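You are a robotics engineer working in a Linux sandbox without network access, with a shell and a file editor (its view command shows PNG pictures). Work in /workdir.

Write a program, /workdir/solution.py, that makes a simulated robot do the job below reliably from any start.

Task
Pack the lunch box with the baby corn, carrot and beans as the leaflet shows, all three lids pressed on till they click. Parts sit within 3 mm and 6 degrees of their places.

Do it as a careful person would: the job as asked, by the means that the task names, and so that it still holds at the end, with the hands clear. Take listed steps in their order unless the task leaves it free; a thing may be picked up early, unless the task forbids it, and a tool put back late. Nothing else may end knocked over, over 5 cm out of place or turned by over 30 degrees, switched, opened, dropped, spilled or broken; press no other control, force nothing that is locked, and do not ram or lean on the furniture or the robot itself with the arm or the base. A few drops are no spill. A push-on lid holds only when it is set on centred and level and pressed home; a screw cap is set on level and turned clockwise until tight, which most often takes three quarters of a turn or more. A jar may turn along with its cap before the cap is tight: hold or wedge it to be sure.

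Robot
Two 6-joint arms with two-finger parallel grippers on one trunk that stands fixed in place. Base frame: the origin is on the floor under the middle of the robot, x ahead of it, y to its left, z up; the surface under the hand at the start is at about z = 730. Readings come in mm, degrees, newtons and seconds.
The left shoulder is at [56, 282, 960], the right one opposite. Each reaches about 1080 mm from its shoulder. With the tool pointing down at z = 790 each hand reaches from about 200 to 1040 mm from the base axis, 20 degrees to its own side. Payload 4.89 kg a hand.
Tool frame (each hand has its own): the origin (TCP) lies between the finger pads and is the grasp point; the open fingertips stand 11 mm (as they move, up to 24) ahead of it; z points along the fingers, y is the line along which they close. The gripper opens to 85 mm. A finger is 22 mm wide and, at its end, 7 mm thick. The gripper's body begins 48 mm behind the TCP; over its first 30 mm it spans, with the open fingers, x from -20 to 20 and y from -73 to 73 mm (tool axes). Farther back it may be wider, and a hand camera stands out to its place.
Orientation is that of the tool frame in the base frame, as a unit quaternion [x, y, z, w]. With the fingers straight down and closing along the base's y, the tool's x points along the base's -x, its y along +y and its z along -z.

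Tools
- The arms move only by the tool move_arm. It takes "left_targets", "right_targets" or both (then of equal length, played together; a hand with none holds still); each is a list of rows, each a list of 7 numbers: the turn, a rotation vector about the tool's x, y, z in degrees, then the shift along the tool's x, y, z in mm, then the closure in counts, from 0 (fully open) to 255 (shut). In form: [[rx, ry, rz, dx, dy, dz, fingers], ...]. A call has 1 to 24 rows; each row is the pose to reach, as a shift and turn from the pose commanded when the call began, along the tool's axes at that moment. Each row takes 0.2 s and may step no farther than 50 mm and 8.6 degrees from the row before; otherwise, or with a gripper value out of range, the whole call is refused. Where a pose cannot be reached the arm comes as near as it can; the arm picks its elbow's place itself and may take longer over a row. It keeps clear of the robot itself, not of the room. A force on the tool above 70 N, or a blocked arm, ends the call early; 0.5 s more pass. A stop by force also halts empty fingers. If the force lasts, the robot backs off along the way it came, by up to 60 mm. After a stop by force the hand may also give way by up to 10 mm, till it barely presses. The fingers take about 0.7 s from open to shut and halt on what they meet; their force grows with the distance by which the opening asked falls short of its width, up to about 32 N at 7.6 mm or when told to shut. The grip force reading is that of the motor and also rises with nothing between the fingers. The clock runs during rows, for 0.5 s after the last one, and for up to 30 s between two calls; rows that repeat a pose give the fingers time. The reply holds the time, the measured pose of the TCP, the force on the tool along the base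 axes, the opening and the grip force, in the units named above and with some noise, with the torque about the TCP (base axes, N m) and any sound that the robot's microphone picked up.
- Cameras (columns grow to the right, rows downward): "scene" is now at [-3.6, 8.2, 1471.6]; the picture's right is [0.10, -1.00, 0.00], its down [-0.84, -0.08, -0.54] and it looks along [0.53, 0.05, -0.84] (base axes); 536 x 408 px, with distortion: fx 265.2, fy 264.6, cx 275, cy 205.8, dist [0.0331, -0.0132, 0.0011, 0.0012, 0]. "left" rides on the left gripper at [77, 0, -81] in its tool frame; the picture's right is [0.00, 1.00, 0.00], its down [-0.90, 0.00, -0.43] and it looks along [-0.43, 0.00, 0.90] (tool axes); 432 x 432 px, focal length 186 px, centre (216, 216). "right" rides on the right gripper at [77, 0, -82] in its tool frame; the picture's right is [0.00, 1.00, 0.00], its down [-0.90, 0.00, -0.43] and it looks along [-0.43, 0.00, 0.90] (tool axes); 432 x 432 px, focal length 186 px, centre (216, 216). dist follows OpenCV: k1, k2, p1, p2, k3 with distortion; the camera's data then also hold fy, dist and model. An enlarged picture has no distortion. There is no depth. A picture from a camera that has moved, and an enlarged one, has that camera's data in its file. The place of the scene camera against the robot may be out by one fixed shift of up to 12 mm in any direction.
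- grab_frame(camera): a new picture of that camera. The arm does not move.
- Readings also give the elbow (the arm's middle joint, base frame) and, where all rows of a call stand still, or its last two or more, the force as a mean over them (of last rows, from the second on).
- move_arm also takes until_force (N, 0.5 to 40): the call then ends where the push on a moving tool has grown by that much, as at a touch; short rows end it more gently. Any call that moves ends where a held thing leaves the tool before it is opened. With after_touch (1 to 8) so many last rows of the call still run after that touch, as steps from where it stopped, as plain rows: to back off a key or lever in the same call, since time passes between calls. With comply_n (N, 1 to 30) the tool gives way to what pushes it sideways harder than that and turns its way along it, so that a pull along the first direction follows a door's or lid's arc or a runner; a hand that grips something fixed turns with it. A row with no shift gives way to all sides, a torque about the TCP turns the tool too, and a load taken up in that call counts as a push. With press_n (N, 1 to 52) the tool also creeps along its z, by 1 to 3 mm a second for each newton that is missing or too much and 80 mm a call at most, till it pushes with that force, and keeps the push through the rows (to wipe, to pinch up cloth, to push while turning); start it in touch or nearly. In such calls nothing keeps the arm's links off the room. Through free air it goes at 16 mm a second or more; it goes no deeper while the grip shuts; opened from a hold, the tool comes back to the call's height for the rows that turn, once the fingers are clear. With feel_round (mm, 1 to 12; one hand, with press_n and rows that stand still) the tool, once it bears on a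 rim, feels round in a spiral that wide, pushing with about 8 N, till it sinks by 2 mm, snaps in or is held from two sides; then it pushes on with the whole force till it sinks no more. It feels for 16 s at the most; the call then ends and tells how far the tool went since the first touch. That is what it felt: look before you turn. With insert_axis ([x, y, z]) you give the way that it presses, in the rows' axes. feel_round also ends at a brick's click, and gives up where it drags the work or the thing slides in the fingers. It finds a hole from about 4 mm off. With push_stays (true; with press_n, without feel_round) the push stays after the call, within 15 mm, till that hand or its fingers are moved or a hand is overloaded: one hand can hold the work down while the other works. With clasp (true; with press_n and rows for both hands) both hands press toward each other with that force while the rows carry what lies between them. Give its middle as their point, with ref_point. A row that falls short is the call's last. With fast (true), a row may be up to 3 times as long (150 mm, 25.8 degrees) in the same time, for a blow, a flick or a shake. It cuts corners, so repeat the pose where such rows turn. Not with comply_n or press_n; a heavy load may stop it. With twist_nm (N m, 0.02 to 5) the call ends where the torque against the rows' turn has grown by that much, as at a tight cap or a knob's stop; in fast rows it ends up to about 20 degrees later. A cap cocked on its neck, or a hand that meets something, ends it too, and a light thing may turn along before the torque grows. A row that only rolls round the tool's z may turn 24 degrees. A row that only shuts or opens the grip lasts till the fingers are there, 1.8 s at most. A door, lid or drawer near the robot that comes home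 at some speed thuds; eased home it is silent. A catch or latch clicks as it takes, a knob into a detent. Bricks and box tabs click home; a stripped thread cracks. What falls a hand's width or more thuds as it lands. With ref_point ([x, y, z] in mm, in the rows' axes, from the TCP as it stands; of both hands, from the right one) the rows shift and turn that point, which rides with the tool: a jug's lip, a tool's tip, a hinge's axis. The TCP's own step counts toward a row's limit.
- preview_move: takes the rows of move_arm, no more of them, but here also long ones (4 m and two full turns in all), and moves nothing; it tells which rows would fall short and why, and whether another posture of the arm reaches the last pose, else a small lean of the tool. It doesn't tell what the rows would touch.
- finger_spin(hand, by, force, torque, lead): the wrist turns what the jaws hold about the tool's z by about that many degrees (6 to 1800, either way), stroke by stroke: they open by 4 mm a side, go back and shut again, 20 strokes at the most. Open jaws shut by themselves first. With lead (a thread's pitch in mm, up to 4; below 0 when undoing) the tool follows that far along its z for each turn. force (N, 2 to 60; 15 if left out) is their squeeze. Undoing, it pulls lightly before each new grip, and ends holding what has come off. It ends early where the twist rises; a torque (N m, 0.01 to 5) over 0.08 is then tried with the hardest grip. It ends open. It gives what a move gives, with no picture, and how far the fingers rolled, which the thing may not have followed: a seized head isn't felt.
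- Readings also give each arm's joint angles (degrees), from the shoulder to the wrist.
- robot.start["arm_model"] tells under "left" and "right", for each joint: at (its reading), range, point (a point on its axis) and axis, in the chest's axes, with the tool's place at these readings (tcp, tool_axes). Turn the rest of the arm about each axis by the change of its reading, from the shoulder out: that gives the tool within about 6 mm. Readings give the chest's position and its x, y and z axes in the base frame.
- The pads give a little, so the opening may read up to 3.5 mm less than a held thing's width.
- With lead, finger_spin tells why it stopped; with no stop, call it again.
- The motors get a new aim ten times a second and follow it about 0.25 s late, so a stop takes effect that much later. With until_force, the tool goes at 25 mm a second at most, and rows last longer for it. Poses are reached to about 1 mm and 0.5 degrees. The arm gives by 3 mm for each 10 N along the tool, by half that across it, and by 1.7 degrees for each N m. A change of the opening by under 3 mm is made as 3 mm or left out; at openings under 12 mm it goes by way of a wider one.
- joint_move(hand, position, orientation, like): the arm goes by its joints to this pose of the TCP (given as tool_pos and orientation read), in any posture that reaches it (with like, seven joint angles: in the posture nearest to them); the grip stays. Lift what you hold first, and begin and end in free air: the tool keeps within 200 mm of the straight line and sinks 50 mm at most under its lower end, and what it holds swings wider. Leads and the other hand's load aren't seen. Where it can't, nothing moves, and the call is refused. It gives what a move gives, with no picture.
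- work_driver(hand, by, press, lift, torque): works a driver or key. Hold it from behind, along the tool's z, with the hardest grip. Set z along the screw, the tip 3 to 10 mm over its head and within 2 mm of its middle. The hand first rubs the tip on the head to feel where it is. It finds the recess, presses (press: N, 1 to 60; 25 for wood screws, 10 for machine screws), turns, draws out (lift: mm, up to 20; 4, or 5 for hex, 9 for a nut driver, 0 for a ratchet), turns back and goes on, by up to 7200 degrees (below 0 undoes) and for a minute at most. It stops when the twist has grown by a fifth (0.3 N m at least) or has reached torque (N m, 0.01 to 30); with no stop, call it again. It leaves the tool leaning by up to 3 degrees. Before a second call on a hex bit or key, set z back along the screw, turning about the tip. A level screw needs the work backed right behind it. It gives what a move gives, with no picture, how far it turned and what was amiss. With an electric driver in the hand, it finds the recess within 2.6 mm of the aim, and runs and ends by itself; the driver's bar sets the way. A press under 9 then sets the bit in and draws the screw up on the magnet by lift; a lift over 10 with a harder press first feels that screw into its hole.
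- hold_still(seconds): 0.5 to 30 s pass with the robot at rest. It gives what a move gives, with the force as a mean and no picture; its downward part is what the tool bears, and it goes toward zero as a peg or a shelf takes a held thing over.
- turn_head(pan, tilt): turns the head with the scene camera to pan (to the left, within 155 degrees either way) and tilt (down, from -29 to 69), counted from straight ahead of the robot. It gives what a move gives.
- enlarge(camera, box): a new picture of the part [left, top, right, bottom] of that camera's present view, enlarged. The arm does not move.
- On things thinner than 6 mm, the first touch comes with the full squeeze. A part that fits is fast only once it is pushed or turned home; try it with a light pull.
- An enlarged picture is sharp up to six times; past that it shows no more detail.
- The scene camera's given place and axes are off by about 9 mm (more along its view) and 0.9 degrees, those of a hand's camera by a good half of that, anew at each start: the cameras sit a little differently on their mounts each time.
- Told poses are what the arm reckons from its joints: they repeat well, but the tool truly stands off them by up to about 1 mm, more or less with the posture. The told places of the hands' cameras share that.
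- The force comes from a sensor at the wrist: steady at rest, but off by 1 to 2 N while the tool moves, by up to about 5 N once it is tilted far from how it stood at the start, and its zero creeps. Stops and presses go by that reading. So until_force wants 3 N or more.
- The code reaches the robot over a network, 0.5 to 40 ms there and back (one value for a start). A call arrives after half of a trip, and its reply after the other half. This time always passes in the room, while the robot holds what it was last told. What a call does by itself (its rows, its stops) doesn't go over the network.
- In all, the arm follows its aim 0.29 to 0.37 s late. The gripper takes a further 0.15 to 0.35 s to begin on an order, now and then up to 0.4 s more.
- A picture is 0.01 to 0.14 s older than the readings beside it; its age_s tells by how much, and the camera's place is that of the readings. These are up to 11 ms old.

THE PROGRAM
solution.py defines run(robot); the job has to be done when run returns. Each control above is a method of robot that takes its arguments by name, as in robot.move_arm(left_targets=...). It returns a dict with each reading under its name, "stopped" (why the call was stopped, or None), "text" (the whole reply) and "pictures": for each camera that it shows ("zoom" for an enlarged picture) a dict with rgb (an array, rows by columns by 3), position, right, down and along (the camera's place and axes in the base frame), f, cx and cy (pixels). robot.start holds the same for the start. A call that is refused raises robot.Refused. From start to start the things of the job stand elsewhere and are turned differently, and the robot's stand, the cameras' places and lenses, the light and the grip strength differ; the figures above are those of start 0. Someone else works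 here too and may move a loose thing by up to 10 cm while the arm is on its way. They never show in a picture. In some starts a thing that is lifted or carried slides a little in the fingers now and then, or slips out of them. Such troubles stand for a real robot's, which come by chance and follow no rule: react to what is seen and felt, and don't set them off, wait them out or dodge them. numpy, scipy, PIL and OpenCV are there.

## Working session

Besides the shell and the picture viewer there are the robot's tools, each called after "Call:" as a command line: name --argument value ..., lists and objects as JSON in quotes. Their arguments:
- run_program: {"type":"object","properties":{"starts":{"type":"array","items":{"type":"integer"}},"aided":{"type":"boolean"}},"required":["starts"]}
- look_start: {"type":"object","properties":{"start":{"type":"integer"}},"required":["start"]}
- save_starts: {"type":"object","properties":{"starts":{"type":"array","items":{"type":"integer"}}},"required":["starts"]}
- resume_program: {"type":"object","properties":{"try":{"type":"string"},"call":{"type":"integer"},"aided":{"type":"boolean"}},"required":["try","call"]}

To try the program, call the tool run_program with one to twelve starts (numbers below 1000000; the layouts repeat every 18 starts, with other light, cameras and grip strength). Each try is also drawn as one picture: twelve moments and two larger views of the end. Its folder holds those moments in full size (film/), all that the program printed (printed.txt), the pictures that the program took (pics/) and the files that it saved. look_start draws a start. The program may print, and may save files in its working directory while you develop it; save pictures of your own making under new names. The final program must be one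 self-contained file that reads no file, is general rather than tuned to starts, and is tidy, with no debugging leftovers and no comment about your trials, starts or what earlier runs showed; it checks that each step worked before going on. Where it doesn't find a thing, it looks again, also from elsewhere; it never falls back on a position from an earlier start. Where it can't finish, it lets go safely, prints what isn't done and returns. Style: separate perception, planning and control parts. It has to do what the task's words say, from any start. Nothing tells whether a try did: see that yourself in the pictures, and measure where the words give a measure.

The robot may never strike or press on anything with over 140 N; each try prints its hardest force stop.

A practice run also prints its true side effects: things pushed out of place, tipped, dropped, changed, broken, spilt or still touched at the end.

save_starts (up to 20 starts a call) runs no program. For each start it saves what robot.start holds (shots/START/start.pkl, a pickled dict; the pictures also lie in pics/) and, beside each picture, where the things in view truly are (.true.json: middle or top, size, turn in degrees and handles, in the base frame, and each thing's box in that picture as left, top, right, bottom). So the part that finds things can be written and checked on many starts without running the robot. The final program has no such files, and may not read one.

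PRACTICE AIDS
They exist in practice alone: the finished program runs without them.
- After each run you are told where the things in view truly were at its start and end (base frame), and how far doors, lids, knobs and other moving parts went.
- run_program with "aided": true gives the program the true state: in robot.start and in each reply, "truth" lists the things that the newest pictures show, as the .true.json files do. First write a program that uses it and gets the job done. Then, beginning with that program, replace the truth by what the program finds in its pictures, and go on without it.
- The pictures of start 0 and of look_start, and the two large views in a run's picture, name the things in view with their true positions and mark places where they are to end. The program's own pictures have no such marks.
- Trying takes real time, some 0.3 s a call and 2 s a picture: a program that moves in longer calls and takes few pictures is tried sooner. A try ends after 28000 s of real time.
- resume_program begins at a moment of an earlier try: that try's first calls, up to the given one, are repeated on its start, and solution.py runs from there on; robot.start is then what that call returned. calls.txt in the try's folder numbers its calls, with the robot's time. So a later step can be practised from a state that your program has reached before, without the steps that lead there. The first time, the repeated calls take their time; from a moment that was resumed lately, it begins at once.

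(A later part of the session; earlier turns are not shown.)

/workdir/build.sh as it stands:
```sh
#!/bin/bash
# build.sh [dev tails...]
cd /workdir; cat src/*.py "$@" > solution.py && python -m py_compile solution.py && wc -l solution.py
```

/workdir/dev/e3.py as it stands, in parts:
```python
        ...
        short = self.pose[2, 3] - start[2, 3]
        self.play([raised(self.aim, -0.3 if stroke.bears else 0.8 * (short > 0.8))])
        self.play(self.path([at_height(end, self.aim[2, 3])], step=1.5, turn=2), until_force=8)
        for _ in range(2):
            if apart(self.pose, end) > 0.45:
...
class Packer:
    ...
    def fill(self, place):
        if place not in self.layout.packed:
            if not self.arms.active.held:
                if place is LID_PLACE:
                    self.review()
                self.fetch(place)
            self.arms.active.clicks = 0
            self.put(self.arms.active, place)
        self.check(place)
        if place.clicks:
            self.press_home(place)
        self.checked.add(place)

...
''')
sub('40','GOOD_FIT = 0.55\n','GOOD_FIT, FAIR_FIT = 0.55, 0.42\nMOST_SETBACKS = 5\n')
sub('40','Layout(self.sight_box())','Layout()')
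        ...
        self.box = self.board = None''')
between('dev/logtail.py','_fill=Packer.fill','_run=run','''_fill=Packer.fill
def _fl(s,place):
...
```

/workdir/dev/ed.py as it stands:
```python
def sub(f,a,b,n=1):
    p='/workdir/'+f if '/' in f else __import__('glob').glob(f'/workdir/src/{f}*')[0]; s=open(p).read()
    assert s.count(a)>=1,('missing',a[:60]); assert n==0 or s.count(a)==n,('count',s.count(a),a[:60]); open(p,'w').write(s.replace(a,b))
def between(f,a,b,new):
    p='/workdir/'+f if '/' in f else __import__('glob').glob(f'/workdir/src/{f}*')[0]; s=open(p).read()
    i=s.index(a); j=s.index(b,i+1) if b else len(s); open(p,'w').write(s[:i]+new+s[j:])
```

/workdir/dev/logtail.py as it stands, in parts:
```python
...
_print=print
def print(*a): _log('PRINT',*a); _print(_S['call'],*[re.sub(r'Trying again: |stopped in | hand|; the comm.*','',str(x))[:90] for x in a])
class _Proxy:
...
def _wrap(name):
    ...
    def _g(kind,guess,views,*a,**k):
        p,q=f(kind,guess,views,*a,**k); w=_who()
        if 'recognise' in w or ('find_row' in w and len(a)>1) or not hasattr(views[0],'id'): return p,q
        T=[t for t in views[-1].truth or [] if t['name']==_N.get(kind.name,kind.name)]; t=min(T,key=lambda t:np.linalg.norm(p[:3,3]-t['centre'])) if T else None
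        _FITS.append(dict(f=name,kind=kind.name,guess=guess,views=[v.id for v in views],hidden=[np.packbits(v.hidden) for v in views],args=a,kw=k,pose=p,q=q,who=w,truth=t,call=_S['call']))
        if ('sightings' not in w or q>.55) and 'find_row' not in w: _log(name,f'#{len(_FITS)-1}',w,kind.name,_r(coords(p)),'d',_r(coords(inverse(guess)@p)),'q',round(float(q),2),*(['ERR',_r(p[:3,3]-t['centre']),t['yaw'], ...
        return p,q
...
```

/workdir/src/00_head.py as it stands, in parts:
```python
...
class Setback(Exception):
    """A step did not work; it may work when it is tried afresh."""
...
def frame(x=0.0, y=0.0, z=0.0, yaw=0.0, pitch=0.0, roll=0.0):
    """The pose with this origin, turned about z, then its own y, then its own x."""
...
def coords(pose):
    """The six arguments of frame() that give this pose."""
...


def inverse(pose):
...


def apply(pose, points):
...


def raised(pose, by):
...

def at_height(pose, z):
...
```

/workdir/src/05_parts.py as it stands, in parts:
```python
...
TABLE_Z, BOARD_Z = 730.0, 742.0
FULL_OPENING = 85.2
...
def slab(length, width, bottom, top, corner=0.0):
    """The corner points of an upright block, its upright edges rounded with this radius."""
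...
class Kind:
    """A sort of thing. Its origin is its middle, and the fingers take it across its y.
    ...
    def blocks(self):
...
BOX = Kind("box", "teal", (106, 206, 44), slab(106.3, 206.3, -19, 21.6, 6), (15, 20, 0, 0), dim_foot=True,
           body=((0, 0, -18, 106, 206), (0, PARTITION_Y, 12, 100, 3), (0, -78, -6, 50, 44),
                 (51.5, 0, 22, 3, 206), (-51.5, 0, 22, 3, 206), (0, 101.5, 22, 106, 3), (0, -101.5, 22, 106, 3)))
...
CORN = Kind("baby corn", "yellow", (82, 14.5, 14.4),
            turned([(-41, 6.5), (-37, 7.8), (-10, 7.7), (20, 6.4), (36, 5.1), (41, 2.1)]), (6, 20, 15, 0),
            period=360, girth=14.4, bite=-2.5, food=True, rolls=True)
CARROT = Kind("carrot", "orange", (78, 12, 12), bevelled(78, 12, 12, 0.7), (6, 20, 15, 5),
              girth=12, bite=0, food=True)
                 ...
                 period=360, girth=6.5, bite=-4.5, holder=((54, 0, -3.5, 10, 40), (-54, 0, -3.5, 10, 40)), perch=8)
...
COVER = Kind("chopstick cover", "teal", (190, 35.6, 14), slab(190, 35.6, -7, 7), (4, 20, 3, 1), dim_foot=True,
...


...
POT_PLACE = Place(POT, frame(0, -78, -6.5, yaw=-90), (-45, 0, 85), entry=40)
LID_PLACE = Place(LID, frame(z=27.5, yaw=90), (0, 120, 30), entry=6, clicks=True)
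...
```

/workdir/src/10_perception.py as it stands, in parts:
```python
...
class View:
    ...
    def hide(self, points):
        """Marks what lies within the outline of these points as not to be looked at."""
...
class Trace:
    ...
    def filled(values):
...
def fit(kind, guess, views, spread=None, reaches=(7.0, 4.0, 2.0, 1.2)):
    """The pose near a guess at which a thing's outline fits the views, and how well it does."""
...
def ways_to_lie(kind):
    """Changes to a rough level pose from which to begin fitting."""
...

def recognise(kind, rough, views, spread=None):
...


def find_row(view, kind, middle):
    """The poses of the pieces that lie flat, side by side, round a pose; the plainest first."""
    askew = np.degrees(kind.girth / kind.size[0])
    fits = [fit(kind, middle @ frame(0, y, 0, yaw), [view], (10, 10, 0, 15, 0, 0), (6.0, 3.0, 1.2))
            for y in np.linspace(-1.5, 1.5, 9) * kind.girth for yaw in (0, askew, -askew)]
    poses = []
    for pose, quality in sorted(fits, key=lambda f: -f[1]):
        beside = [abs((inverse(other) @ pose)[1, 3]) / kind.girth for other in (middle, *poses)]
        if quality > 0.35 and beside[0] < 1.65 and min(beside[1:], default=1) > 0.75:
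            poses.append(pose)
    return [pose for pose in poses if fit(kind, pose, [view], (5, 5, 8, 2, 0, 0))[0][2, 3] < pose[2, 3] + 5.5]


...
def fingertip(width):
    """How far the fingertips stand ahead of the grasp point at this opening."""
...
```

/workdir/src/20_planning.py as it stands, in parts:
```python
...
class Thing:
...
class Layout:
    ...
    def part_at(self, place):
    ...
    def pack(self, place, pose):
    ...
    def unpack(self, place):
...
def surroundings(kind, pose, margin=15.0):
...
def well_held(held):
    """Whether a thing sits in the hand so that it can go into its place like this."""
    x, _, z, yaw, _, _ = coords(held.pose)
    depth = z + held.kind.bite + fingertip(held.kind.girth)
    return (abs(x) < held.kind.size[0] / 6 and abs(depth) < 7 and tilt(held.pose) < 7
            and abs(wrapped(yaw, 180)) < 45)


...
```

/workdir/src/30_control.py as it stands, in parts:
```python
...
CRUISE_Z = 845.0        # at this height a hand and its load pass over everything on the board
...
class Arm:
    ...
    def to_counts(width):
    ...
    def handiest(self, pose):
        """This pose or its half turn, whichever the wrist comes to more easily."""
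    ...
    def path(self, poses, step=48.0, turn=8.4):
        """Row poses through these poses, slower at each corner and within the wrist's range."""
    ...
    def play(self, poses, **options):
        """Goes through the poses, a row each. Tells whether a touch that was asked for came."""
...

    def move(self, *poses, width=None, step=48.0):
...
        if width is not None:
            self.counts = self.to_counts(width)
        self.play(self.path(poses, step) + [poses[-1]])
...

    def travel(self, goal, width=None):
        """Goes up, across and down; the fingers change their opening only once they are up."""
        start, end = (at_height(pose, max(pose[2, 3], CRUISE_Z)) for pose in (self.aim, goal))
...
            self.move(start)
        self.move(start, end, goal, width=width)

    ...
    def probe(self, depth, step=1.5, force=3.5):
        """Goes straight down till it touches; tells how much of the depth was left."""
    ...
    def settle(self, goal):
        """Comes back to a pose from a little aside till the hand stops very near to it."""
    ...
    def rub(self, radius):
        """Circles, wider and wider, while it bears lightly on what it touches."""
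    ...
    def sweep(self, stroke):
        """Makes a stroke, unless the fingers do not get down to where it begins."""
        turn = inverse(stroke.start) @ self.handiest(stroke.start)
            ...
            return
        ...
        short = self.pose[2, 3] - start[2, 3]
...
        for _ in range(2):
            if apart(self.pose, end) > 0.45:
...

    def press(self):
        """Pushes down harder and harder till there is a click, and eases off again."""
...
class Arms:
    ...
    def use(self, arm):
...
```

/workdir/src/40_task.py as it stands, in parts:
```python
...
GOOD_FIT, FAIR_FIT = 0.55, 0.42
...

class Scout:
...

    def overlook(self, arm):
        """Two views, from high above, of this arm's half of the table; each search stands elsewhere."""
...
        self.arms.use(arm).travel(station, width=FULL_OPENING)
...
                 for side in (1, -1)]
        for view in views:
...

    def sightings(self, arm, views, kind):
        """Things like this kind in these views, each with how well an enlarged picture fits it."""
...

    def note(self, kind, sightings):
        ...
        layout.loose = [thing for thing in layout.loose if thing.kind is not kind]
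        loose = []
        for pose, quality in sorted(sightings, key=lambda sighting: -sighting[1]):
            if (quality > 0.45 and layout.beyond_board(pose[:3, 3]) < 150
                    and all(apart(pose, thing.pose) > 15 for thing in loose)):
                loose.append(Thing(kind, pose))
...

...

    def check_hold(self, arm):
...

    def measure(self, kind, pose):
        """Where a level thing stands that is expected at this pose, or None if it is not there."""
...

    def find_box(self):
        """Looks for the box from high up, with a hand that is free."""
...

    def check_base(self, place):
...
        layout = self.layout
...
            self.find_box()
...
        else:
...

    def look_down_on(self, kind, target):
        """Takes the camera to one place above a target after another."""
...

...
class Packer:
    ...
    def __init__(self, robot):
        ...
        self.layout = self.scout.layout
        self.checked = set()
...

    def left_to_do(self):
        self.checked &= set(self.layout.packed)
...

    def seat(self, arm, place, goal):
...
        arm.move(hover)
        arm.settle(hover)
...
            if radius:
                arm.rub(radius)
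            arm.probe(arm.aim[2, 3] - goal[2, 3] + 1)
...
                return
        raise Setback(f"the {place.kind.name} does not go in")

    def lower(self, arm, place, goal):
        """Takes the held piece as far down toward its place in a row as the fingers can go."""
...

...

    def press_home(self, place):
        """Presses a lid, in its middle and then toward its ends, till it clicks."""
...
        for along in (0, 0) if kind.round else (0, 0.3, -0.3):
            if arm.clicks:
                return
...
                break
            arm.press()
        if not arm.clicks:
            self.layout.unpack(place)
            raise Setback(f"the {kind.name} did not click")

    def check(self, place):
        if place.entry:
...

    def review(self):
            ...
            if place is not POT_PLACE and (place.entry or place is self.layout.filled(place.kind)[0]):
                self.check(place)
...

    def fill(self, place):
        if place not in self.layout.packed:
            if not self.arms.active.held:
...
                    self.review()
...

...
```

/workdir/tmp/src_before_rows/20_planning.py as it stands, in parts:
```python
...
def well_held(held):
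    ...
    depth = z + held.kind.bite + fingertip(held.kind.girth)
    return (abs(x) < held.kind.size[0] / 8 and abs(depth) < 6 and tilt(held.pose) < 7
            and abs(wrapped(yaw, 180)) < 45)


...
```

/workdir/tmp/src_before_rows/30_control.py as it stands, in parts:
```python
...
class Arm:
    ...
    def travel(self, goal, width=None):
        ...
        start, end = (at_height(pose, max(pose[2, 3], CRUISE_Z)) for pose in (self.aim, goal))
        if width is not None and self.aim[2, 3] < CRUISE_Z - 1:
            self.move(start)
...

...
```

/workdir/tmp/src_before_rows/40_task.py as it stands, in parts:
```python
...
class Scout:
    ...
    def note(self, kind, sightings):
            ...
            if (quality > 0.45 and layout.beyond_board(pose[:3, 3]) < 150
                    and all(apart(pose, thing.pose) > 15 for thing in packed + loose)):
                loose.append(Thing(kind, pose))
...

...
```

```bash
cd /workdir && cat > dev/e4.py <<'E'
import sys; sys.path.insert(0,'dev')
from ed import *
sub('05','''COVER = Kind("chopstick cover", "teal", (190, 35.6, 14), slab(190, 35.6, -7, 7), (4, 20, 3, 1), dim_foot=True,
             girth=35.6, bite=-4)
''','''COVER_CORE = Kind("core of the cover", "deep teal", (190, 35.6, 14), slab(189.4, 35.2, -7, 7), (), dim_foot=True)
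COVER = Kind("chopstick cover", "teal", (190, 35.6, 14), slab(190, 35.6, -7, 7), (4, 20, 3, 1), dim_foot=True,
             fringe=COVER_CORE, girth=35.6, bite=-4)
LOOK_ALIKES = (CORN, CARROT)
''')
between('10','def recognise','def find_row','''def recognise(kind, rough, views, spread=None):
    """The best fit over the ways in which a thing may lie; worthless if another sort fits better."""
    fits = [(*fit(sort, rough @ way, views, spread), sort)
            for sort in (LOOK_ALIKES if kind in LOOK_ALIKES else [kind]) for way in ways_to_lie(sort)]
    pose, quality, sort = max(fits, key=lambda f: f[1])
    return pose, quality * (sort is kind)


''')
sub('30','''    def move(self, *poses, width=None, step=48.0):
        if width is not None:
            self.counts = self.to_counts(width)
        self.play(self.path(poses, step) + [poses[-1]])
''','''    def move(self, *poses, width=None, step=48.0):
        """Moves through free air, and draws the tracked aim toward where the hand has come."""
        if width is not None:
            self.counts = self.to_counts(width)
        self.play(self.path(poses, step) + [poses[-1]])
        self.aim = self.aim @ frame(*coords(inverse(self.aim) @ self.pose) / 2)
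''')
sub('30','''        if width is not None and self.aim[2, 3] < CRUISE_Z - 1:''','''        if width is not None and self.aim[2, 3] < CRUISE_Z - 3:''')
sub('30','''        self.play([raised(self.aim, -0.3 if stroke.bears else 0.8 * (short > 0.8))])
        self.play(self.path([at_height(end, self.aim[2, 3])], step=1.5, turn=2), until_force=8)
''','''        self.play([raised(self.aim, -0.9 if stroke.bears else 0.9 * (short > 0.8))])
        goal = at_height(end @ inverse(self.pose) @ self.aim, self.aim[2, 3])
        self.play(self.path([goal], step=1.5, turn=2), until_force=8)
''')
sub('20','kind.size[0] / 8 and','kind.size[0] / 6 and')
sub('20','abs(depth) < 6 and','abs(depth) < 7 and')
sub('40','MOST_SETBACKS = 5','''MOST_SETBACKS = 7
MOST_SLIDE = 6.0        # a part may have slid down in the fingers by this much unseen''')
between('40','    def overlook','    def sightings','''    def overlook(self, arm):
        """Two views, from high above, of this arm's half of the table; each search stands elsewhere."""
        stations = [(30, 250, 1070), (200, 140, 1040), (-20, 330, 1040), (0, 60, 1040), (200, 330, 1040)]
        x, y, z = stations[self.searches % len(stations)]
        station = frame(self.layout.box[0, 3] + x, self.layout.box[1, 3] + y * arm.sign, z)
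        self.arms.use(arm).travel(station, width=FULL_OPENING)
        views = [arm.view(apply(at_height(station, BOARD_Z) @ frame(0, side * 110), slab(440, 340, 0, 0)))
                 for side in (1, -1)]
        for view in views:
            view.hide(surroundings(BOX, self.layout.box, 0))
        return views

''')
sub('40','''        packed, loose = [layout.part_at(place) for place in layout.filled(kind)], []
''','''        loose = []
''')
sub('40','for thing in packed + loose','for thing in loose')
between('40','    def check_hold','    def measure','''    def check_hold(self, arm):
        """Measures how the held thing sits, by the simplest slide that fits; tells whether it sits well."""
        held, kind = arm.held, arm.held.kind
        view = arm.view(surroundings(kind, arm.pose @ held.pose))
        fits = [fit(kind, view.carrier @ held.pose, [view], (along, 0.5, down, 0.5 * (not kind.round), pitch, 0))
                for along, down, pitch in [(3 if kind.food else 0.4, 0, 0), (0, 5, 0), (8, 5, 12)]]
        best = max(quality for _, quality in fits)
        held.pose = inverse(view.carrier) @ next(pose for pose, quality in fits if quality > best - 0.17)
        return best > FAIR_FIT and well_held(held)

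''')
between('40','    def check_base','    def look_down_on','''    def check_base(self, place):
        """Measures where the box stands now, or the part in it that takes this one."""
        layout = self.layout
        base = layout.part_at(place.base) if place.base else Thing(layout.shell, layout.box)
        pose = self.measure(base.kind, base.pose)
        if pose is None:
            self.find_box()
            raise Setback(f"the {base.kind.name} is not where it was")
        if place.base is POT_PLACE:
            layout.pack(place.base, pose)
        else:
            layout.box = pose @ inverse(base.pose) @ layout.box

''')
sub('40','''        self.checked = set()

''','''        self.checked = set()
        self.reviewed = False

''')
between('40','    def seat','    def lower','''    def seat(self, arm, place, goal):
        """Guides the held part down into its place, rubbing it about if it stops short."""
        hover = raised(goal, place.entry + MOST_SLIDE + 1)
        arm.move(hover)
        arm.settle(hover)
        for radius in (0, 0, 1.0, 1.6, 2.2):
            if radius:
                arm.rub(radius)
            arm.probe(arm.aim[2, 3] - goal[2, 3] + 1)
            if arm.pose[2, 3] - goal[2, 3] < 2.6 + MOST_SLIDE * (radius > 0):
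                return
        raise Setback(f"the {place.kind.name} does not go in")

''')
between('40','    def press_home','    def check(self','''    def press_home(self, place):
        """Presses a lid, in its middle and then toward its ends, till it clicks."""
        arm, kind = self.arms.active, place.kind
        _, _, height, length, width = kind.blocks[0]
        opening = 0.42 * width
        for along in (0, 0) if kind.round else (0, 0.3, -0.3):
            if arm.clicks:
                return
            top = self.layout.part_at(place).pose @ frame(along * length, 0, height)
            arm.travel(arm.handiest(raised(top, fingertip(opening) + 18)), width=opening)
            if arm.probe(20, step=2) > 6.5:
                break
            arm.press()
        if not arm.clicks:
            self.layout.unpack(place)
            raise Setback(f"the {kind.name} did not click")

''')
sub('40','''                self.check(place)

    def fill''','''                self.check(place)
        self.reviewed = True

    def fill''')
sub('40','if place is LID_PLACE:','if place is LID_PLACE and not self.reviewed:')
sub('dev/logtail.py',"if 'sightings' not in w or q>.55:","if ('sightings' not in w or q>.55) and 'find_row' not in w:")
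sub('dev/logtail.py',"_print(_S['call'],*[str(x)[:90] for x in a])","_print(_S['call'],*[re.sub(r'Trying again: |stopped in | hand|; the comm.*','',str(x))[:90] for x in a])")
E
python dev/e4.py && ./build.sh dev/logtail.py
```

```text
1578 solution.py
```

Call:
run_program --starts '[0,1,3,4,5,6,7,11,12,17]' --aided true

```text
start 0: the program ran to its end; ended at 450 s after 411 calls; force stops 0; side effects: none; picture: runs/026_start0/film.png
truly, at the start (base frame, mm): divider middle [597.0, 55.0, 757.0], turned 0.0 degrees; divider middle [597.0, -95.0, 757.0], turned 0.0 degrees; baby corn cob middle [404.0, 251.0, 749.0], turned -67.0 degrees; carrot baton middle [475.0, 290.0, 748.0], turned 63.0 degrees; trimmed bean middle [585.0, 401.0, 735.0], turned 0.0 degrees; baby corn cob middle [542.0, 195.0, 749.0], turned 171.0 degrees; carrot baton middle [361.0, 390.0, 745.0], turned 76.0 degrees; trimmed bean middle [360.0, 41.0, 747.0], turned -57.0 degrees; baby corn cob middle [672.0, 286.0, 749.0], turned 27.0 degrees; carrot baton middle [367.0, -61.0, 748.0], turned -82.0 degrees; trimmed bean middle [455.0, 382.0, 747.0], turned -128.0 degrees; sauce pot middle [319.0, -265.0, 748.0], turned -138.0 degrees; short chopstick middle [365.0, -295.0, 754.0], turned -90.0 degrees; short chopstick middle [405.0, -295.0, 754.0], turned -90.0 degrees; sauce pot lid middle [449.0, -344.0, 748.0], turned 179.0 degrees; lunch box lid middle [646.0, -342.0, 752.0], turned 7.0 degrees
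truly, at the end (base frame, mm): divider middle [473.0, -31.0, 761.0], turned 90.0 degrees; divider middle [473.0, 20.0, 761.0], turned -90.0 degrees; baby corn cob middle [473.0, 50.0, 753.0], turned 0.0 degrees; carrot baton middle [475.0, 290.0, 748.0], turned 63.0 degrees; trimmed bean middle [585.0, 401.0, 735.0], turned 0.0 degrees; baby corn cob middle [473.0, 68.0, 753.0], turned 0.0 degrees; carrot baton middle [361.0, 391.0, 745.0], turned 76.0 degrees; trimmed bean middle [360.0, 41.0, 747.0], turned -58.0 degrees; baby corn cob middle [473.0, 33.0, 753.0], turned 2.0 degrees; carrot baton middle [367.0, -61.0, 748.0], turned -82.0 degrees; trimmed bean middle [455.0, 382.0, 746.0], turned -128.0 degrees; sauce pot middle [319.0, -265.0, 748.0], turned -138.0 degrees; short chopstick middle [365.0, -295.0, 754.0], turned -90.0 degrees; short chopstick middle [405.0, -295.0, 754.0], turned -90.0 degrees; sauce pot lid middle [449.0, -344.0, 748.0], turned 179.0 degrees; lunch box lid middle [646.0, -342.0, 752.0], turned 7.0 degrees
82 the divider has to be taken afresh
153 the baby corn is not where it was
281 the baby corn is not where it was
313 the baby corn is not where it was
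359 a baby corn does not lie in its row
366 the fingers cannot get at the baby corn
373 the fingers cannot get at the baby corn
380 the fingers cannot get at the baby corn
387 the fingers cannot get at the baby corn
394 the fingers cannot get at the baby corn
401 the fingers cannot get at the baby corn
408 Giving up: the fingers cannot get at the baby corn
411 Not done: baby corn, baby corn, baby corn, carrot, carrot, carrot, bean, bean, bean, sauce

start 1: the program ran to its end; ended at 986 s after 705 calls; force stops 0; side effects: none; picture: runs/026_start1/film.png
truly, at the start (base frame, mm): divider middle [647.0, 5.0, 757.0], turned 0.0 degrees; divider middle [647.0, -145.0, 757.0], turned 0.0 degrees; baby corn cob middle [727.0, 203.0, 748.0], turned -138.0 degrees; carrot baton middle [733.0, 304.0, 745.0], turned 133.0 degrees; trimmed bean middle [435.0, 232.0, 747.0], turned 112.0 degrees; baby corn cob middle [723.0, -33.0, 749.0], turned 54.0 degrees; carrot baton middle [410.0, 42.0, 748.0], turned -40.0 degrees; trimmed bean middle [366.0, 197.0, 735.0], turned -104.0 degrees; baby corn cob middle [627.0, 147.0, 749.0], turned 69.0 degrees; carrot baton middle [400.0, -96.0, 748.0], turned 44.0 degrees; trimmed bean middle [583.0, 347.0, 743.0], turned -105.0 degrees; sauce pot middle [707.0, -190.0, 753.0], turned 43.0 degrees; short chopstick middle [415.0, -345.0, 754.0], turned -90.0 degrees; short chopstick middle [455.0, -345.0, 754.0], turned -90.0 degrees; sauce pot lid middle [503.0, -320.0, 748.0], turned -90.0 degrees; lunch box lid middle [663.0, -345.0, 752.0], turned -90.0 degrees
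truly, at the end (base frame, mm): divider middle [523.0, -26.0, 761.0], turned 90.0 degrees; divider middle [524.0, -76.0, 761.0], turned -90.0 degrees; baby corn cob middle [523.0, 3.0, 753.0], turned 2.0 degrees; carrot baton middle [524.0, -50.0, 752.0], turned -180.0 degrees; trimmed bean middle [524.0, -111.0, 751.0], turned -180.0 degrees; baby corn cob middle [525.0, -12.0, 753.0], turned 2.0 degrees; carrot baton middle [524.0, -66.0, 752.0], turned 0.0 degrees; trimmed bean middle [524.0, -87.0, 751.0], turned -180.0 degrees; baby corn cob middle [524.0, 22.0, 753.0], turned -1.0 degrees; carrot baton middle [524.0, -38.0, 752.0], turned 0.0 degrees; trimmed bean middle [524.0, -98.0, 751.0], turned -180.0 degrees; sauce pot middle [524.0, -144.0, 757.0], turned 14.0 degrees; sauce pot lid middle [524.0, -144.0, 770.0], turned -158.0 degrees; lunch box lid middle [523.0, -66.0, 792.0], turned -90.0 degrees; chopstick cover middle [523.0, -66.0, 798.0], turned -90.0 degrees
305 the bean has to be taken afresh
323 the bean has to be taken afresh
340 the bean has to be taken afresh
357 the bean has to be taken afresh
374 the bean has to be taken afresh
391 the bean has to be taken afresh
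542 the fingers met something on the way to the sauce pot lid
705 The lunch box is packed and all three lids clicked.

start 3: the program ran to its end; ended at 897 s after 683 calls; force stops 0; side effects: none; picture: runs/026_start3/film.png
truly, at the start (base frame, mm): divider middle [747.0, 105.0, 757.0], turned 0.0 degrees; divider middle [747.0, -45.0, 757.0], turned 0.0 degrees; baby corn cob middle [735.0, 405.0, 749.0], turned -122.0 degrees; carrot baton middle [541.0, 232.0, 748.0], turned -103.0 degrees; trimmed bean middle [512.0, 310.0, 747.0], turned 32.0 degrees; baby corn cob middle [843.0, 415.0, 743.0], turned 39.0 degrees; carrot baton middle [776.0, 311.0, 748.0], turned -144.0 degrees; trimmed bean middle [522.0, 415.0, 747.0], turned 156.0 degrees; baby corn cob middle [646.0, 176.0, 749.0], turned -144.0 degrees; carrot baton middle [487.0, 92.0, 748.0], turned 89.0 degrees; trimmed bean middle [608.0, 445.0, 744.0], turned 102.0 degrees; sauce pot middle [490.0, 4.0, 753.0], turned 0.0 degrees; short chopstick middle [515.0, -245.0, 754.0], turned -90.0 degrees; short chopstick middle [555.0, -245.0, 754.0], turned -90.0 degrees; sauce pot lid middle [603.0, -220.0, 748.0], turned -90.0 degrees; lunch box lid middle [792.0, -319.0, 752.0], turned 68.0 degrees
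truly, at the end (base frame, mm): divider middle [623.0, 67.0, 761.0], turned -90.0 degrees; divider middle [622.0, 17.0, 761.0], turned -90.0 degrees; baby corn cob middle [621.0, 98.0, 753.0], turned 3.0 degrees; carrot baton middle [623.0, 28.0, 752.0], turned -180.0 degrees; trimmed bean middle [622.0, 7.0, 751.0], turned 0.0 degrees; baby corn cob middle [624.0, 82.0, 753.0], turned 1.0 degrees; carrot baton middle [624.0, 42.0, 752.0], turned -180.0 degrees; trimmed bean middle [623.0, -18.0, 751.0], turned 180.0 degrees; baby corn cob middle [623.0, 116.0, 753.0], turned -1.0 degrees; carrot baton middle [623.0, 56.0, 752.0], turned -180.0 degrees; trimmed bean middle [623.0, -5.0, 751.0], turned 0.0 degrees; sauce pot middle [623.0, -51.0, 757.0], turned 0.0 degrees; short chopstick middle [626.0, 29.0, 795.0], turned -91.0 degrees; short chopstick middle [617.0, 28.0, 795.0], turned -90.0 degrees; sauce pot lid middle [623.0, -51.0, 770.0], turned -150.0 degrees; lunch box lid middle [623.0, 28.0, 792.0], turned 90.0 degrees
73 the divider has to be taken afresh
223 the baby corn is not where it was
481 no sauce pot is to be seen
605 row 5 (right): the held thing left the tool
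683 The lunch box is packed and all three lids clicked.

start 4: the program ran to its end; ended at 765 s after 563 calls; force stops 0; side effects: none; picture: runs/026_start4/film.png
truly, at the start (base frame, mm): divider middle [547.0, 55.0, 757.0], turned 0.0 degrees; divider middle [547.0, -95.0, 757.0], turned 0.0 degrees; baby corn cob middle [537.0, 362.0, 749.0], turned 106.0 degrees; carrot baton middle [604.0, 278.0, 748.0], turned -98.0 degrees; trimmed bean middle [430.0, 394.0, 744.0], turned 96.0 degrees; baby corn cob middle [352.0, 213.0, 749.0], turned 59.0 degrees; carrot baton middle [553.0, 199.0, 748.0], turned -118.0 degrees; trimmed bean middle [630.0, 381.0, 735.0], turned -88.0 degrees; baby corn cob middle [289.0, -46.0, 749.0], turned 82.0 degrees; carrot baton middle [636.0, 135.0, 744.0], turned -116.0 degrees; trimmed bean middle [331.0, 349.0, 747.0], turned -29.0 degrees; sauce pot middle [329.0, -138.0, 753.0], turned -84.0 degrees; short chopstick middle [315.0, -295.0, 754.0], turned -90.0 degrees; short chopstick middle [355.0, -295.0, 754.0], turned -90.0 degrees; sauce pot lid middle [403.0, -270.0, 748.0], turned -90.0 degrees; lunch box lid middle [588.0, -378.0, 752.0], turned -113.0 degrees
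truly, at the end (base frame, mm): divider middle [423.0, 21.0, 761.0], turned 90.0 degrees; divider middle [424.0, -30.0, 761.0], turned -90.0 degrees; baby corn cob middle [424.0, 49.0, 753.0], turned -1.0 degrees; carrot baton middle [423.0, -5.0, 752.0], turned 180.0 degrees; trimmed bean middle [422.0, -65.0, 751.0], turned 0.0 degrees; baby corn cob middle [424.0, 69.0, 753.0], turned -3.0 degrees; carrot baton middle [424.0, 10.0, 752.0], turned -179.0 degrees; trimmed bean middle [424.0, -51.0, 751.0], turned -180.0 degrees; baby corn cob middle [424.0, 34.0, 753.0], turned 1.0 degrees; carrot baton middle [424.0, -21.0, 752.0], turned 180.0 degrees; trimmed bean middle [424.0, -40.0, 751.0], turned 0.0 degrees; sauce pot middle [424.0, -97.0, 757.0], turned -114.0 degrees; sauce pot lid middle [424.0, -97.0, 770.0], turned -150.0 degrees; lunch box lid middle [423.0, -20.0, 792.0], turned -90.0 degrees; chopstick cover middle [423.0, -20.0, 798.0], turned -90.0 degrees
563 The lunch box is packed and all three lids clicked.

start 5: the program ran to its end; ended at 282 s after 221 calls; force stops 0; side effects: none; picture: runs/026_start5/film.png
truly, at the start (base frame, mm): divider middle [747.0, 55.0, 757.0], turned 0.0 degrees; divider middle [747.0, -95.0, 757.0], turned 0.0 degrees; baby corn cob middle [809.0, 243.0, 749.0], turned 85.0 degrees; carrot baton middle [756.0, 395.0, 745.0], turned -112.0 degrees; trimmed bean middle [748.0, 237.0, 747.0], turned -121.0 degrees; baby corn cob middle [512.0, 390.0, 737.0], turned 4.0 degrees; carrot baton middle [652.0, 369.0, 748.0], turned -46.0 degrees; trimmed bean middle [602.0, 141.0, 747.0], turned -169.0 degrees; baby corn cob middle [523.0, 282.0, 749.0], turned 81.0 degrees; carrot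 baton middle [476.0, 73.0, 745.0], turned -72.0 degrees; trimmed bean middle [794.0, -17.0, 747.0], turned -45.0 degrees; sauce pot middle [513.0, -115.0, 753.0], turned -47.0 degrees; short chopstick middle [515.0, -295.0, 754.0], turned -90.0 degrees; short chopstick middle [555.0, -295.0, 754.0], turned -90.0 degrees; sauce pot lid middle [603.0, -270.0, 748.0], turned -90.0 degrees; lunch box lid middle [765.0, -341.0, 752.0], turned -83.0 degrees
truly, at the end (base frame, mm): divider middle [623.0, 20.0, 761.0], turned 90.0 degrees; divider middle [623.0, -30.0, 761.0], turned -90.0 degrees; baby corn cob middle [809.0, 243.0, 749.0], turned 85.0 degrees; carrot baton middle [756.0, 395.0, 745.0], turned -112.0 degrees; trimmed bean middle [748.0, 237.0, 747.0], turned -121.0 degrees; baby corn cob middle [512.0, 390.0, 737.0], turned 4.0 degrees; carrot baton middle [652.0, 369.0, 748.0], turned -46.0 degrees; trimmed bean middle [602.0, 141.0, 747.0], turned -169.0 degrees; baby corn cob middle [523.0, 282.0, 749.0], turned 81.0 degrees; carrot baton middle [476.0, 73.0, 745.0], turned -72.0 degrees; trimmed bean middle [750.0, 143.0, 747.0], turned -4.0 degrees; sauce pot middle [513.0, -115.0, 753.0], turned -47.0 degrees; short chopstick middle [515.0, -295.0, 754.0], turned -90.0 degrees; short chopstick middle [555.0, -295.0, 754.0], turned -90.0 degrees; sauce pot lid middle [603.0, -270.0, 748.0], turned -90.0 degrees; lunch box lid middle [765.0, -341.0, 752.0], turned -83.0 degrees
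119 the fingers missed the baby corn
134 the baby corn has to be taken afresh
151 the fingers missed the baby corn
163 the fingers missed the baby corn
175 the fingers missed the baby corn
187 the fingers missed the baby corn
206 the baby corn has to be taken afresh
218 Giving up: the fingers missed the baby corn
221 Not done: baby corn, baby corn, baby corn, carrot, carrot, carrot, bean, bean, bean, sauce

start 6: the program ran to its end; ended at 1862 s after 1181 calls; force stops 0; side effects: none; picture: runs/026_start6/film.png
truly, at the start (base frame, mm): divider middle [597.0, 5.0, 757.0], turned 0.0 degrees; divider middle [597.0, -145.0, 757.0], turned 0.0 degrees; baby corn cob middle [701.0, 161.0, 737.0], turned -124.0 degrees; carrot baton middle [411.0, 107.0, 748.0], turned 86.0 degrees; trimmed bean middle [346.0, 159.0, 747.0], turned -44.0 degrees; baby corn cob middle [656.0, -100.0, 749.0], turned 73.0 degrees; carrot baton middle [497.0, 332.0, 748.0], turned 103.0 degrees; trimmed bean middle [601.0, 325.0, 747.0], turned -17.0 degrees; baby corn cob middle [647.0, 24.0, 749.0], turned 123.0 degrees; carrot baton middle [480.0, 111.0, 748.0], turned 82.0 degrees; trimmed bean middle [320.0, 28.0, 735.0], turned 86.0 degrees; sauce pot middle [372.0, -165.0, 753.0], turned 88.0 degrees; short chopstick middle [365.0, -345.0, 754.0], turned -90.0 degrees; short chopstick middle [405.0, -345.0, 754.0], turned -90.0 degrees; sauce pot lid middle [453.0, -320.0, 748.0], turned -90.0 degrees; lunch box lid middle [600.0, -397.0, 752.0], turned 85.0 degrees
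truly, at the end (base frame, mm): divider middle [473.0, -31.0, 761.0], turned 90.0 degrees; divider middle [474.0, -81.0, 761.0], turned -90.0 degrees; baby corn cob middle [473.0, -3.0, 753.0], turned 2.0 degrees; carrot baton middle [474.0, -70.0, 752.0], turned -180.0 degrees; trimmed bean middle [474.0, -119.0, 750.0], turned 0.0 degrees; baby corn cob middle [473.0, -18.0, 753.0], turned 3.0 degrees; carrot baton middle [474.0, -56.0, 752.0], turned 0.0 degrees; trimmed bean middle [474.0, -104.0, 751.0], turned 1.0 degrees; baby corn cob middle [474.0, 17.0, 753.0], turned -3.0 degrees; carrot baton middle [474.0, -42.0, 752.0], turned 0.0 degrees; trimmed bean middle [473.0, -90.0, 750.0], turned 0.0 degrees; sauce pot middle [474.0, -149.0, 757.0], turned 57.0 degrees; short chopstick middle [469.0, -72.0, 795.0], turned -90.0 degrees; sauce pot lid middle [474.0, -149.0, 770.0], turned -140.0 degrees; lunch box lid middle [473.0, -71.0, 792.0], turned 90.0 degrees; chopstick cover middle [473.0, -71.0, 798.0], turned -90.0 degrees
346 row 1 (left): the held thing left the tool
362 the bean has to be taken afresh
379 the bean has to be taken afresh
396 the bean has to be taken afresh
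413 the bean has to be taken afresh
430 the bean has to be taken afresh
483 the bean has to be taken afresh
501 the bean has to be taken afresh
518 the bean has to be taken afresh
535 the bean has to be taken afresh
552 the bean has to be taken afresh
569 the bean has to be taken afresh
586 the bean has to be taken afresh
1020 the box lid has to be taken afresh
1032 the fingers met something on the way to the box lid
1066 row 1 (left): the held thing left the tool
1088 the chopstick has to be taken afresh
1104 the chopstick has to be taken afresh
1181 The lunch box is packed and all three lids clicked.

start 7: the program ran to its end; ended at 633 s after 957 calls; force stops 0; side effects: none; picture: runs/026_start7/film.png
truly, at the start (base frame, mm): divider middle [547.0, 55.0, 757.0], turned 0.0 degrees; divider middle [547.0, -95.0, 757.0], turned 0.0 degrees; baby corn cob middle [309.0, 147.0, 749.0], turned -160.0 degrees; carrot baton middle [444.0, 358.0, 748.0], turned 99.0 degrees; trimmed bean middle [548.0, 196.0, 747.0], turned -170.0 degrees; baby corn cob middle [604.0, 18.0, 749.0], turned -134.0 degrees; carrot baton middle [633.0, 378.0, 736.0], turned 131.0 degrees; trimmed bean middle [509.0, 356.0, 747.0], turned -35.0 degrees; baby corn cob middle [586.0, 146.0, 749.0], turned -3.0 degrees; carrot baton middle [288.0, -8.0, 748.0], turned -83.0 degrees; trimmed bean middle [304.0, 410.0, 735.0], turned -151.0 degrees; sauce pot middle [285.0, -134.0, 753.0], turned 53.0 degrees; short chopstick middle [315.0, -295.0, 754.0], turned -90.0 degrees; short chopstick middle [355.0, -295.0, 754.0], turned -90.0 degrees; sauce pot lid middle [403.0, -270.0, 748.0], turned -90.0 degrees; lunch box lid middle [563.0, -295.0, 752.0],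 turned -90.0 degrees
truly, at the end (base frame, mm): divider middle [423.0, 21.0, 761.0], turned 90.0 degrees; divider middle [423.0, -30.0, 761.0], turned -90.0 degrees; baby corn cob middle [423.0, 69.0, 753.0], turned -2.0 degrees; carrot baton middle [423.0, -19.0, 752.0], turned 0.0 degrees; trimmed bean middle [424.0, -40.0, 751.0], turned -180.0 degrees; baby corn cob middle [423.0, 35.0, 753.0], turned 1.0 degrees; carrot baton middle [424.0, -5.0, 752.0], turned 180.0 degrees; trimmed bean middle [423.0, -65.0, 751.0], turned 0.0 degrees; baby corn cob middle [424.0, 51.0, 753.0], turned -2.0 degrees; carrot baton middle [423.0, 9.0, 752.0], turned 0.0 degrees; trimmed bean middle [304.0, 410.0, 735.0], turned -151.0 degrees; sauce pot middle [285.0, -134.0, 753.0], turned 53.0 degrees; short chopstick middle [315.0, -295.0, 754.0], turned -90.0 degrees; short chopstick middle [355.0, -295.0, 754.0], turned -90.0 degrees; sauce pot lid middle [403.0, -270.0, 748.0], turned -90.0 degrees; lunch box lid middle [563.0, -295.0, 752.0], turned -90.0 degrees
312 the carrot has to be taken afresh
485 the fingers cannot get at the bean
552 the fingers cannot get at the bean
619 the fingers cannot get at the bean
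686 the fingers cannot get at the bean
753 the fingers cannot get at the bean
820 the fingers cannot get at the bean
887 the fingers cannot get at the bean
954 Giving up: the fingers cannot get at the bean
957 Not done: bean, sauce pot, sauce pot lid, box lid, chopstick, chopstick, chopstick cover

start 11: the program ran to its end; ended at 843 s after 619 calls; force stops 0; side effects: none; picture: runs/026_start11/film.png
truly, at the start (base frame, mm): divider middle [697.0, 105.0, 757.0], turned 0.0 degrees; divider middle [697.0, -45.0, 757.0], turned 0.0 degrees; baby corn cob middle [527.0, 405.0, 749.0], turned 175.0 degrees; carrot baton middle [474.0, 195.0, 748.0], turned 136.0 degrees; trimmed bean middle [714.0, 327.0, 747.0], turned -176.0 degrees; baby corn cob middle [764.0, 278.0, 749.0], turned 26.0 degrees; carrot baton middle [655.0, 252.0, 748.0], turned -120.0 degrees; trimmed bean middle [413.0, 298.0, 735.0], turned 107.0 degrees; baby corn cob middle [717.0, 446.0, 737.0], turned -165.0 degrees; carrot baton middle [559.0, 442.0, 736.0], turned 4.0 degrees; trimmed bean middle [438.0, 10.0, 747.0], turned 28.0 degrees; sauce pot middle [790.0, 36.0, 748.0], turned 99.0 degrees; short chopstick middle [465.0, -245.0, 754.0], turned -90.0 degrees; short chopstick middle [505.0, -245.0, 754.0], turned -90.0 degrees; sauce pot lid middle [548.0, -267.0, 748.0], turned 79.0 degrees; lunch box lid middle [713.0, -245.0, 752.0], turned -90.0 degrees
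truly, at the end (base frame, mm): divider middle [573.0, 72.0, 761.0], turned 90.0 degrees; divider middle [574.0, 22.0, 761.0], turned 90.0 degrees; baby corn cob middle [573.0, 86.0, 753.0], turned 1.0 degrees; carrot baton middle [574.0, 61.0, 752.0], turned -180.0 degrees; trimmed bean middle [575.0, -1.0, 751.0], turned -179.0 degrees; baby corn cob middle [574.0, 121.0, 753.0], turned -1.0 degrees; carrot baton middle [574.0, 33.0, 752.0], turned -180.0 degrees; trimmed bean middle [575.0, -13.0, 751.0], turned 0.0 degrees; baby corn cob middle [572.0, 101.0, 753.0], turned -2.0 degrees; carrot baton middle [574.0, 47.0, 752.0], turned 0.0 degrees; trimmed bean middle [572.0, 12.0, 751.0], turned 180.0 degrees; sauce pot middle [574.0, -46.0, 757.0], turned 70.0 degrees; short chopstick middle [576.0, 33.0, 795.0], turned -89.0 degrees; short chopstick middle [565.0, 32.0, 796.0], turned -90.0 degrees; sauce pot lid middle [574.0, -46.0, 770.0], turned -1.0 degrees; lunch box lid middle [574.0, 32.0, 792.0], turned -90.0 degrees
155 the baby corn has to be taken afresh
213 the baby corn has to be taken afresh
299 the carrot has to be taken afresh
438 the sauce pot has to be taken afresh
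541 row 5 (right): the held thing left the tool
619 Not done: baby corn (lies off its place)

start 12: the program ran to its end; ended at 952 s after 714 calls; force stops 0; side effects: none; picture: runs/026_start12/film.png
truly, at the start (base frame, mm): divider middle [747.0, 105.0, 757.0], turned 0.0 degrees; divider middle [747.0, -45.0, 757.0], turned 0.0 degrees; baby corn cob middle [730.0, 356.0, 749.0], turned -79.0 degrees; carrot baton middle [468.0, 412.0, 736.0], turned 80.0 degrees; trimmed bean middle [796.0, 216.0, 747.0], turned -7.0 degrees; baby corn cob middle [767.0, 478.0, 737.0], turned 150.0 degrees; carrot baton middle [551.0, 446.0, 736.0], turned 3.0 degrees; trimmed bean middle [563.0, 342.0, 747.0], turned 112.0 degrees; baby corn cob middle [676.0, 454.0, 743.0], turned 103.0 degrees; carrot baton middle [559.0, 224.0, 748.0], turned 37.0 degrees; trimmed bean middle [812.0, 157.0, 747.0], turned -11.0 degrees; sauce pot middle [508.0, -5.0, 753.0], turned -15.0 degrees; short chopstick middle [515.0, -245.0, 754.0], turned -90.0 degrees; short chopstick middle [555.0, -245.0, 754.0], turned -90.0 degrees; sauce pot lid middle [601.0, -313.0, 748.0], turned 5.0 degrees; lunch box lid middle [776.0, -311.0, 752.0], turned -92.0 degrees
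truly, at the end (base frame, mm): divider middle [623.0, 71.0, 761.0], turned 90.0 degrees; divider middle [623.0, 20.0, 761.0], turned -90.0 degrees; baby corn cob middle [622.0, 118.0, 753.0], turned 1.0 degrees; carrot baton middle [624.0, 58.0, 752.0], turned -180.0 degrees; trimmed bean middle [624.0, -15.0, 751.0], turned 1.0 degrees; baby corn cob middle [622.0, 103.0, 753.0], turned 1.0 degrees; carrot baton middle [624.0, 31.0, 752.0], turned 0.0 degrees; trimmed bean middle [624.0, -3.0, 751.0], turned -180.0 degrees; baby corn cob middle [623.0, 84.0, 753.0], turned 1.0 degrees; carrot baton middle [624.0, 45.0, 752.0], turned 0.0 degrees; trimmed bean middle [623.0, 9.0, 751.0], turned 0.0 degrees; sauce pot middle [625.0, -49.0, 757.0], turned -25.0 degrees; short chopstick middle [628.0, 31.0, 795.0], turned -89.0 degrees; short chopstick middle [617.0, 30.0, 796.0], turned -90.0 degrees; sauce pot lid middle [625.0, -49.0, 770.0], turned -55.0 degrees; lunch box lid middle [623.0, 30.0, 792.0], turned -90.0 degrees
239 the fingers cannot get at the carrot
246 the fingers cannot get at the carrot
253 the fingers cannot get at the carrot
260 the fingers cannot get at the carrot
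267 the fingers cannot get at the carrot
284 the carrot is not where it was
300 the carrot has to be taken afresh
362 no carrot is to be seen
371 no carrot is to be seen
421 the bean has to be taken afresh
640 row 5 (right): the held thing left the tool
714 The lunch box is packed and all three lids clicked.

start 17: the program ran to its end; ended at 400 s after 276 calls; force stops 0; side effects: none; picture: runs/026_start17/film.png
truly, at the start (base frame, mm): divider middle [747.0, 5.0, 757.0], turned 0.0 degrees; divider middle [747.0, -145.0, 757.0], turned 0.0 degrees; baby corn cob middle [744.0, 224.0, 749.0], turned -172.0 degrees; carrot baton middle [777.0, 88.0, 748.0], turned 96.0 degrees; trimmed bean middle [532.0, 214.0, 747.0], turned -174.0 degrees; baby corn cob middle [883.0, 164.0, 737.0], turned -89.0 degrees; carrot baton middle [468.0, 80.0, 736.0], turned 93.0 degrees; trimmed bean middle [563.0, 346.0, 743.0], turned 59.0 degrees; baby corn cob middle [785.0, -31.0, 749.0], turned 86.0 degrees; carrot baton middle [616.0, 145.0, 748.0], turned 161.0 degrees; trimmed bean middle [512.0, 86.0, 747.0], turned 108.0 degrees; sauce pot middle [469.0, -121.0, 748.0], turned -151.0 degrees; short chopstick middle [515.0, -345.0, 754.0], turned -90.0 degrees; short chopstick middle [555.0, -345.0, 754.0], turned -90.0 degrees; sauce pot lid middle [603.0, -320.0, 748.0], turned -90.0 degrees; lunch box lid middle [780.0, -443.0, 751.0], turned -95.0 degrees
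truly, at the end (base frame, mm): divider middle [624.0, -30.0, 761.0], turned 90.0 degrees; divider middle [623.0, -79.0, 761.0], turned -90.0 degrees; baby corn cob middle [744.0, 224.0, 749.0], turned -172.0 degrees; carrot baton middle [777.0, 88.0, 748.0], turned 96.0 degrees; trimmed bean middle [634.0, 232.0, 747.0], turned -76.0 degrees; baby corn cob middle [883.0, 164.0, 737.0], turned -89.0 degrees; carrot baton middle [468.0, 80.0, 736.0], turned 93.0 degrees; trimmed bean middle [563.0, 346.0, 743.0], turned 59.0 degrees; baby corn cob middle [624.0, 18.0, 753.0], turned -1.0 degrees; carrot baton middle [616.0, 145.0, 748.0], turned 161.0 degrees; trimmed bean middle [512.0, 86.0, 747.0], turned 108.0 degrees; sauce pot middle [469.0, -121.0, 748.0], turned -151.0 degrees; short chopstick middle [515.0, -345.0, 754.0], turned -90.0 degrees; short chopstick middle [555.0, -345.0, 754.0], turned -90.0 degrees; sauce pot lid middle [603.0, -320.0, 748.0], turned -90.0 degrees; lunch box lid middle [780.0, -443.0, 751.0], turned -95.0 degrees
182 the baby corn has to be taken afresh
194 the fingers missed the baby corn
206 the fingers missed the baby corn
221 the baby corn has to be taken afresh
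234 the fingers missed the baby corn
247 the fingers missed the baby corn
260 the fingers missed the baby corn
273 Giving up: the fingers missed the baby corn
276 Not done: baby corn, baby corn, carrot, carrot, carrot, bean, bean, bean, sauce pot, sauce
```

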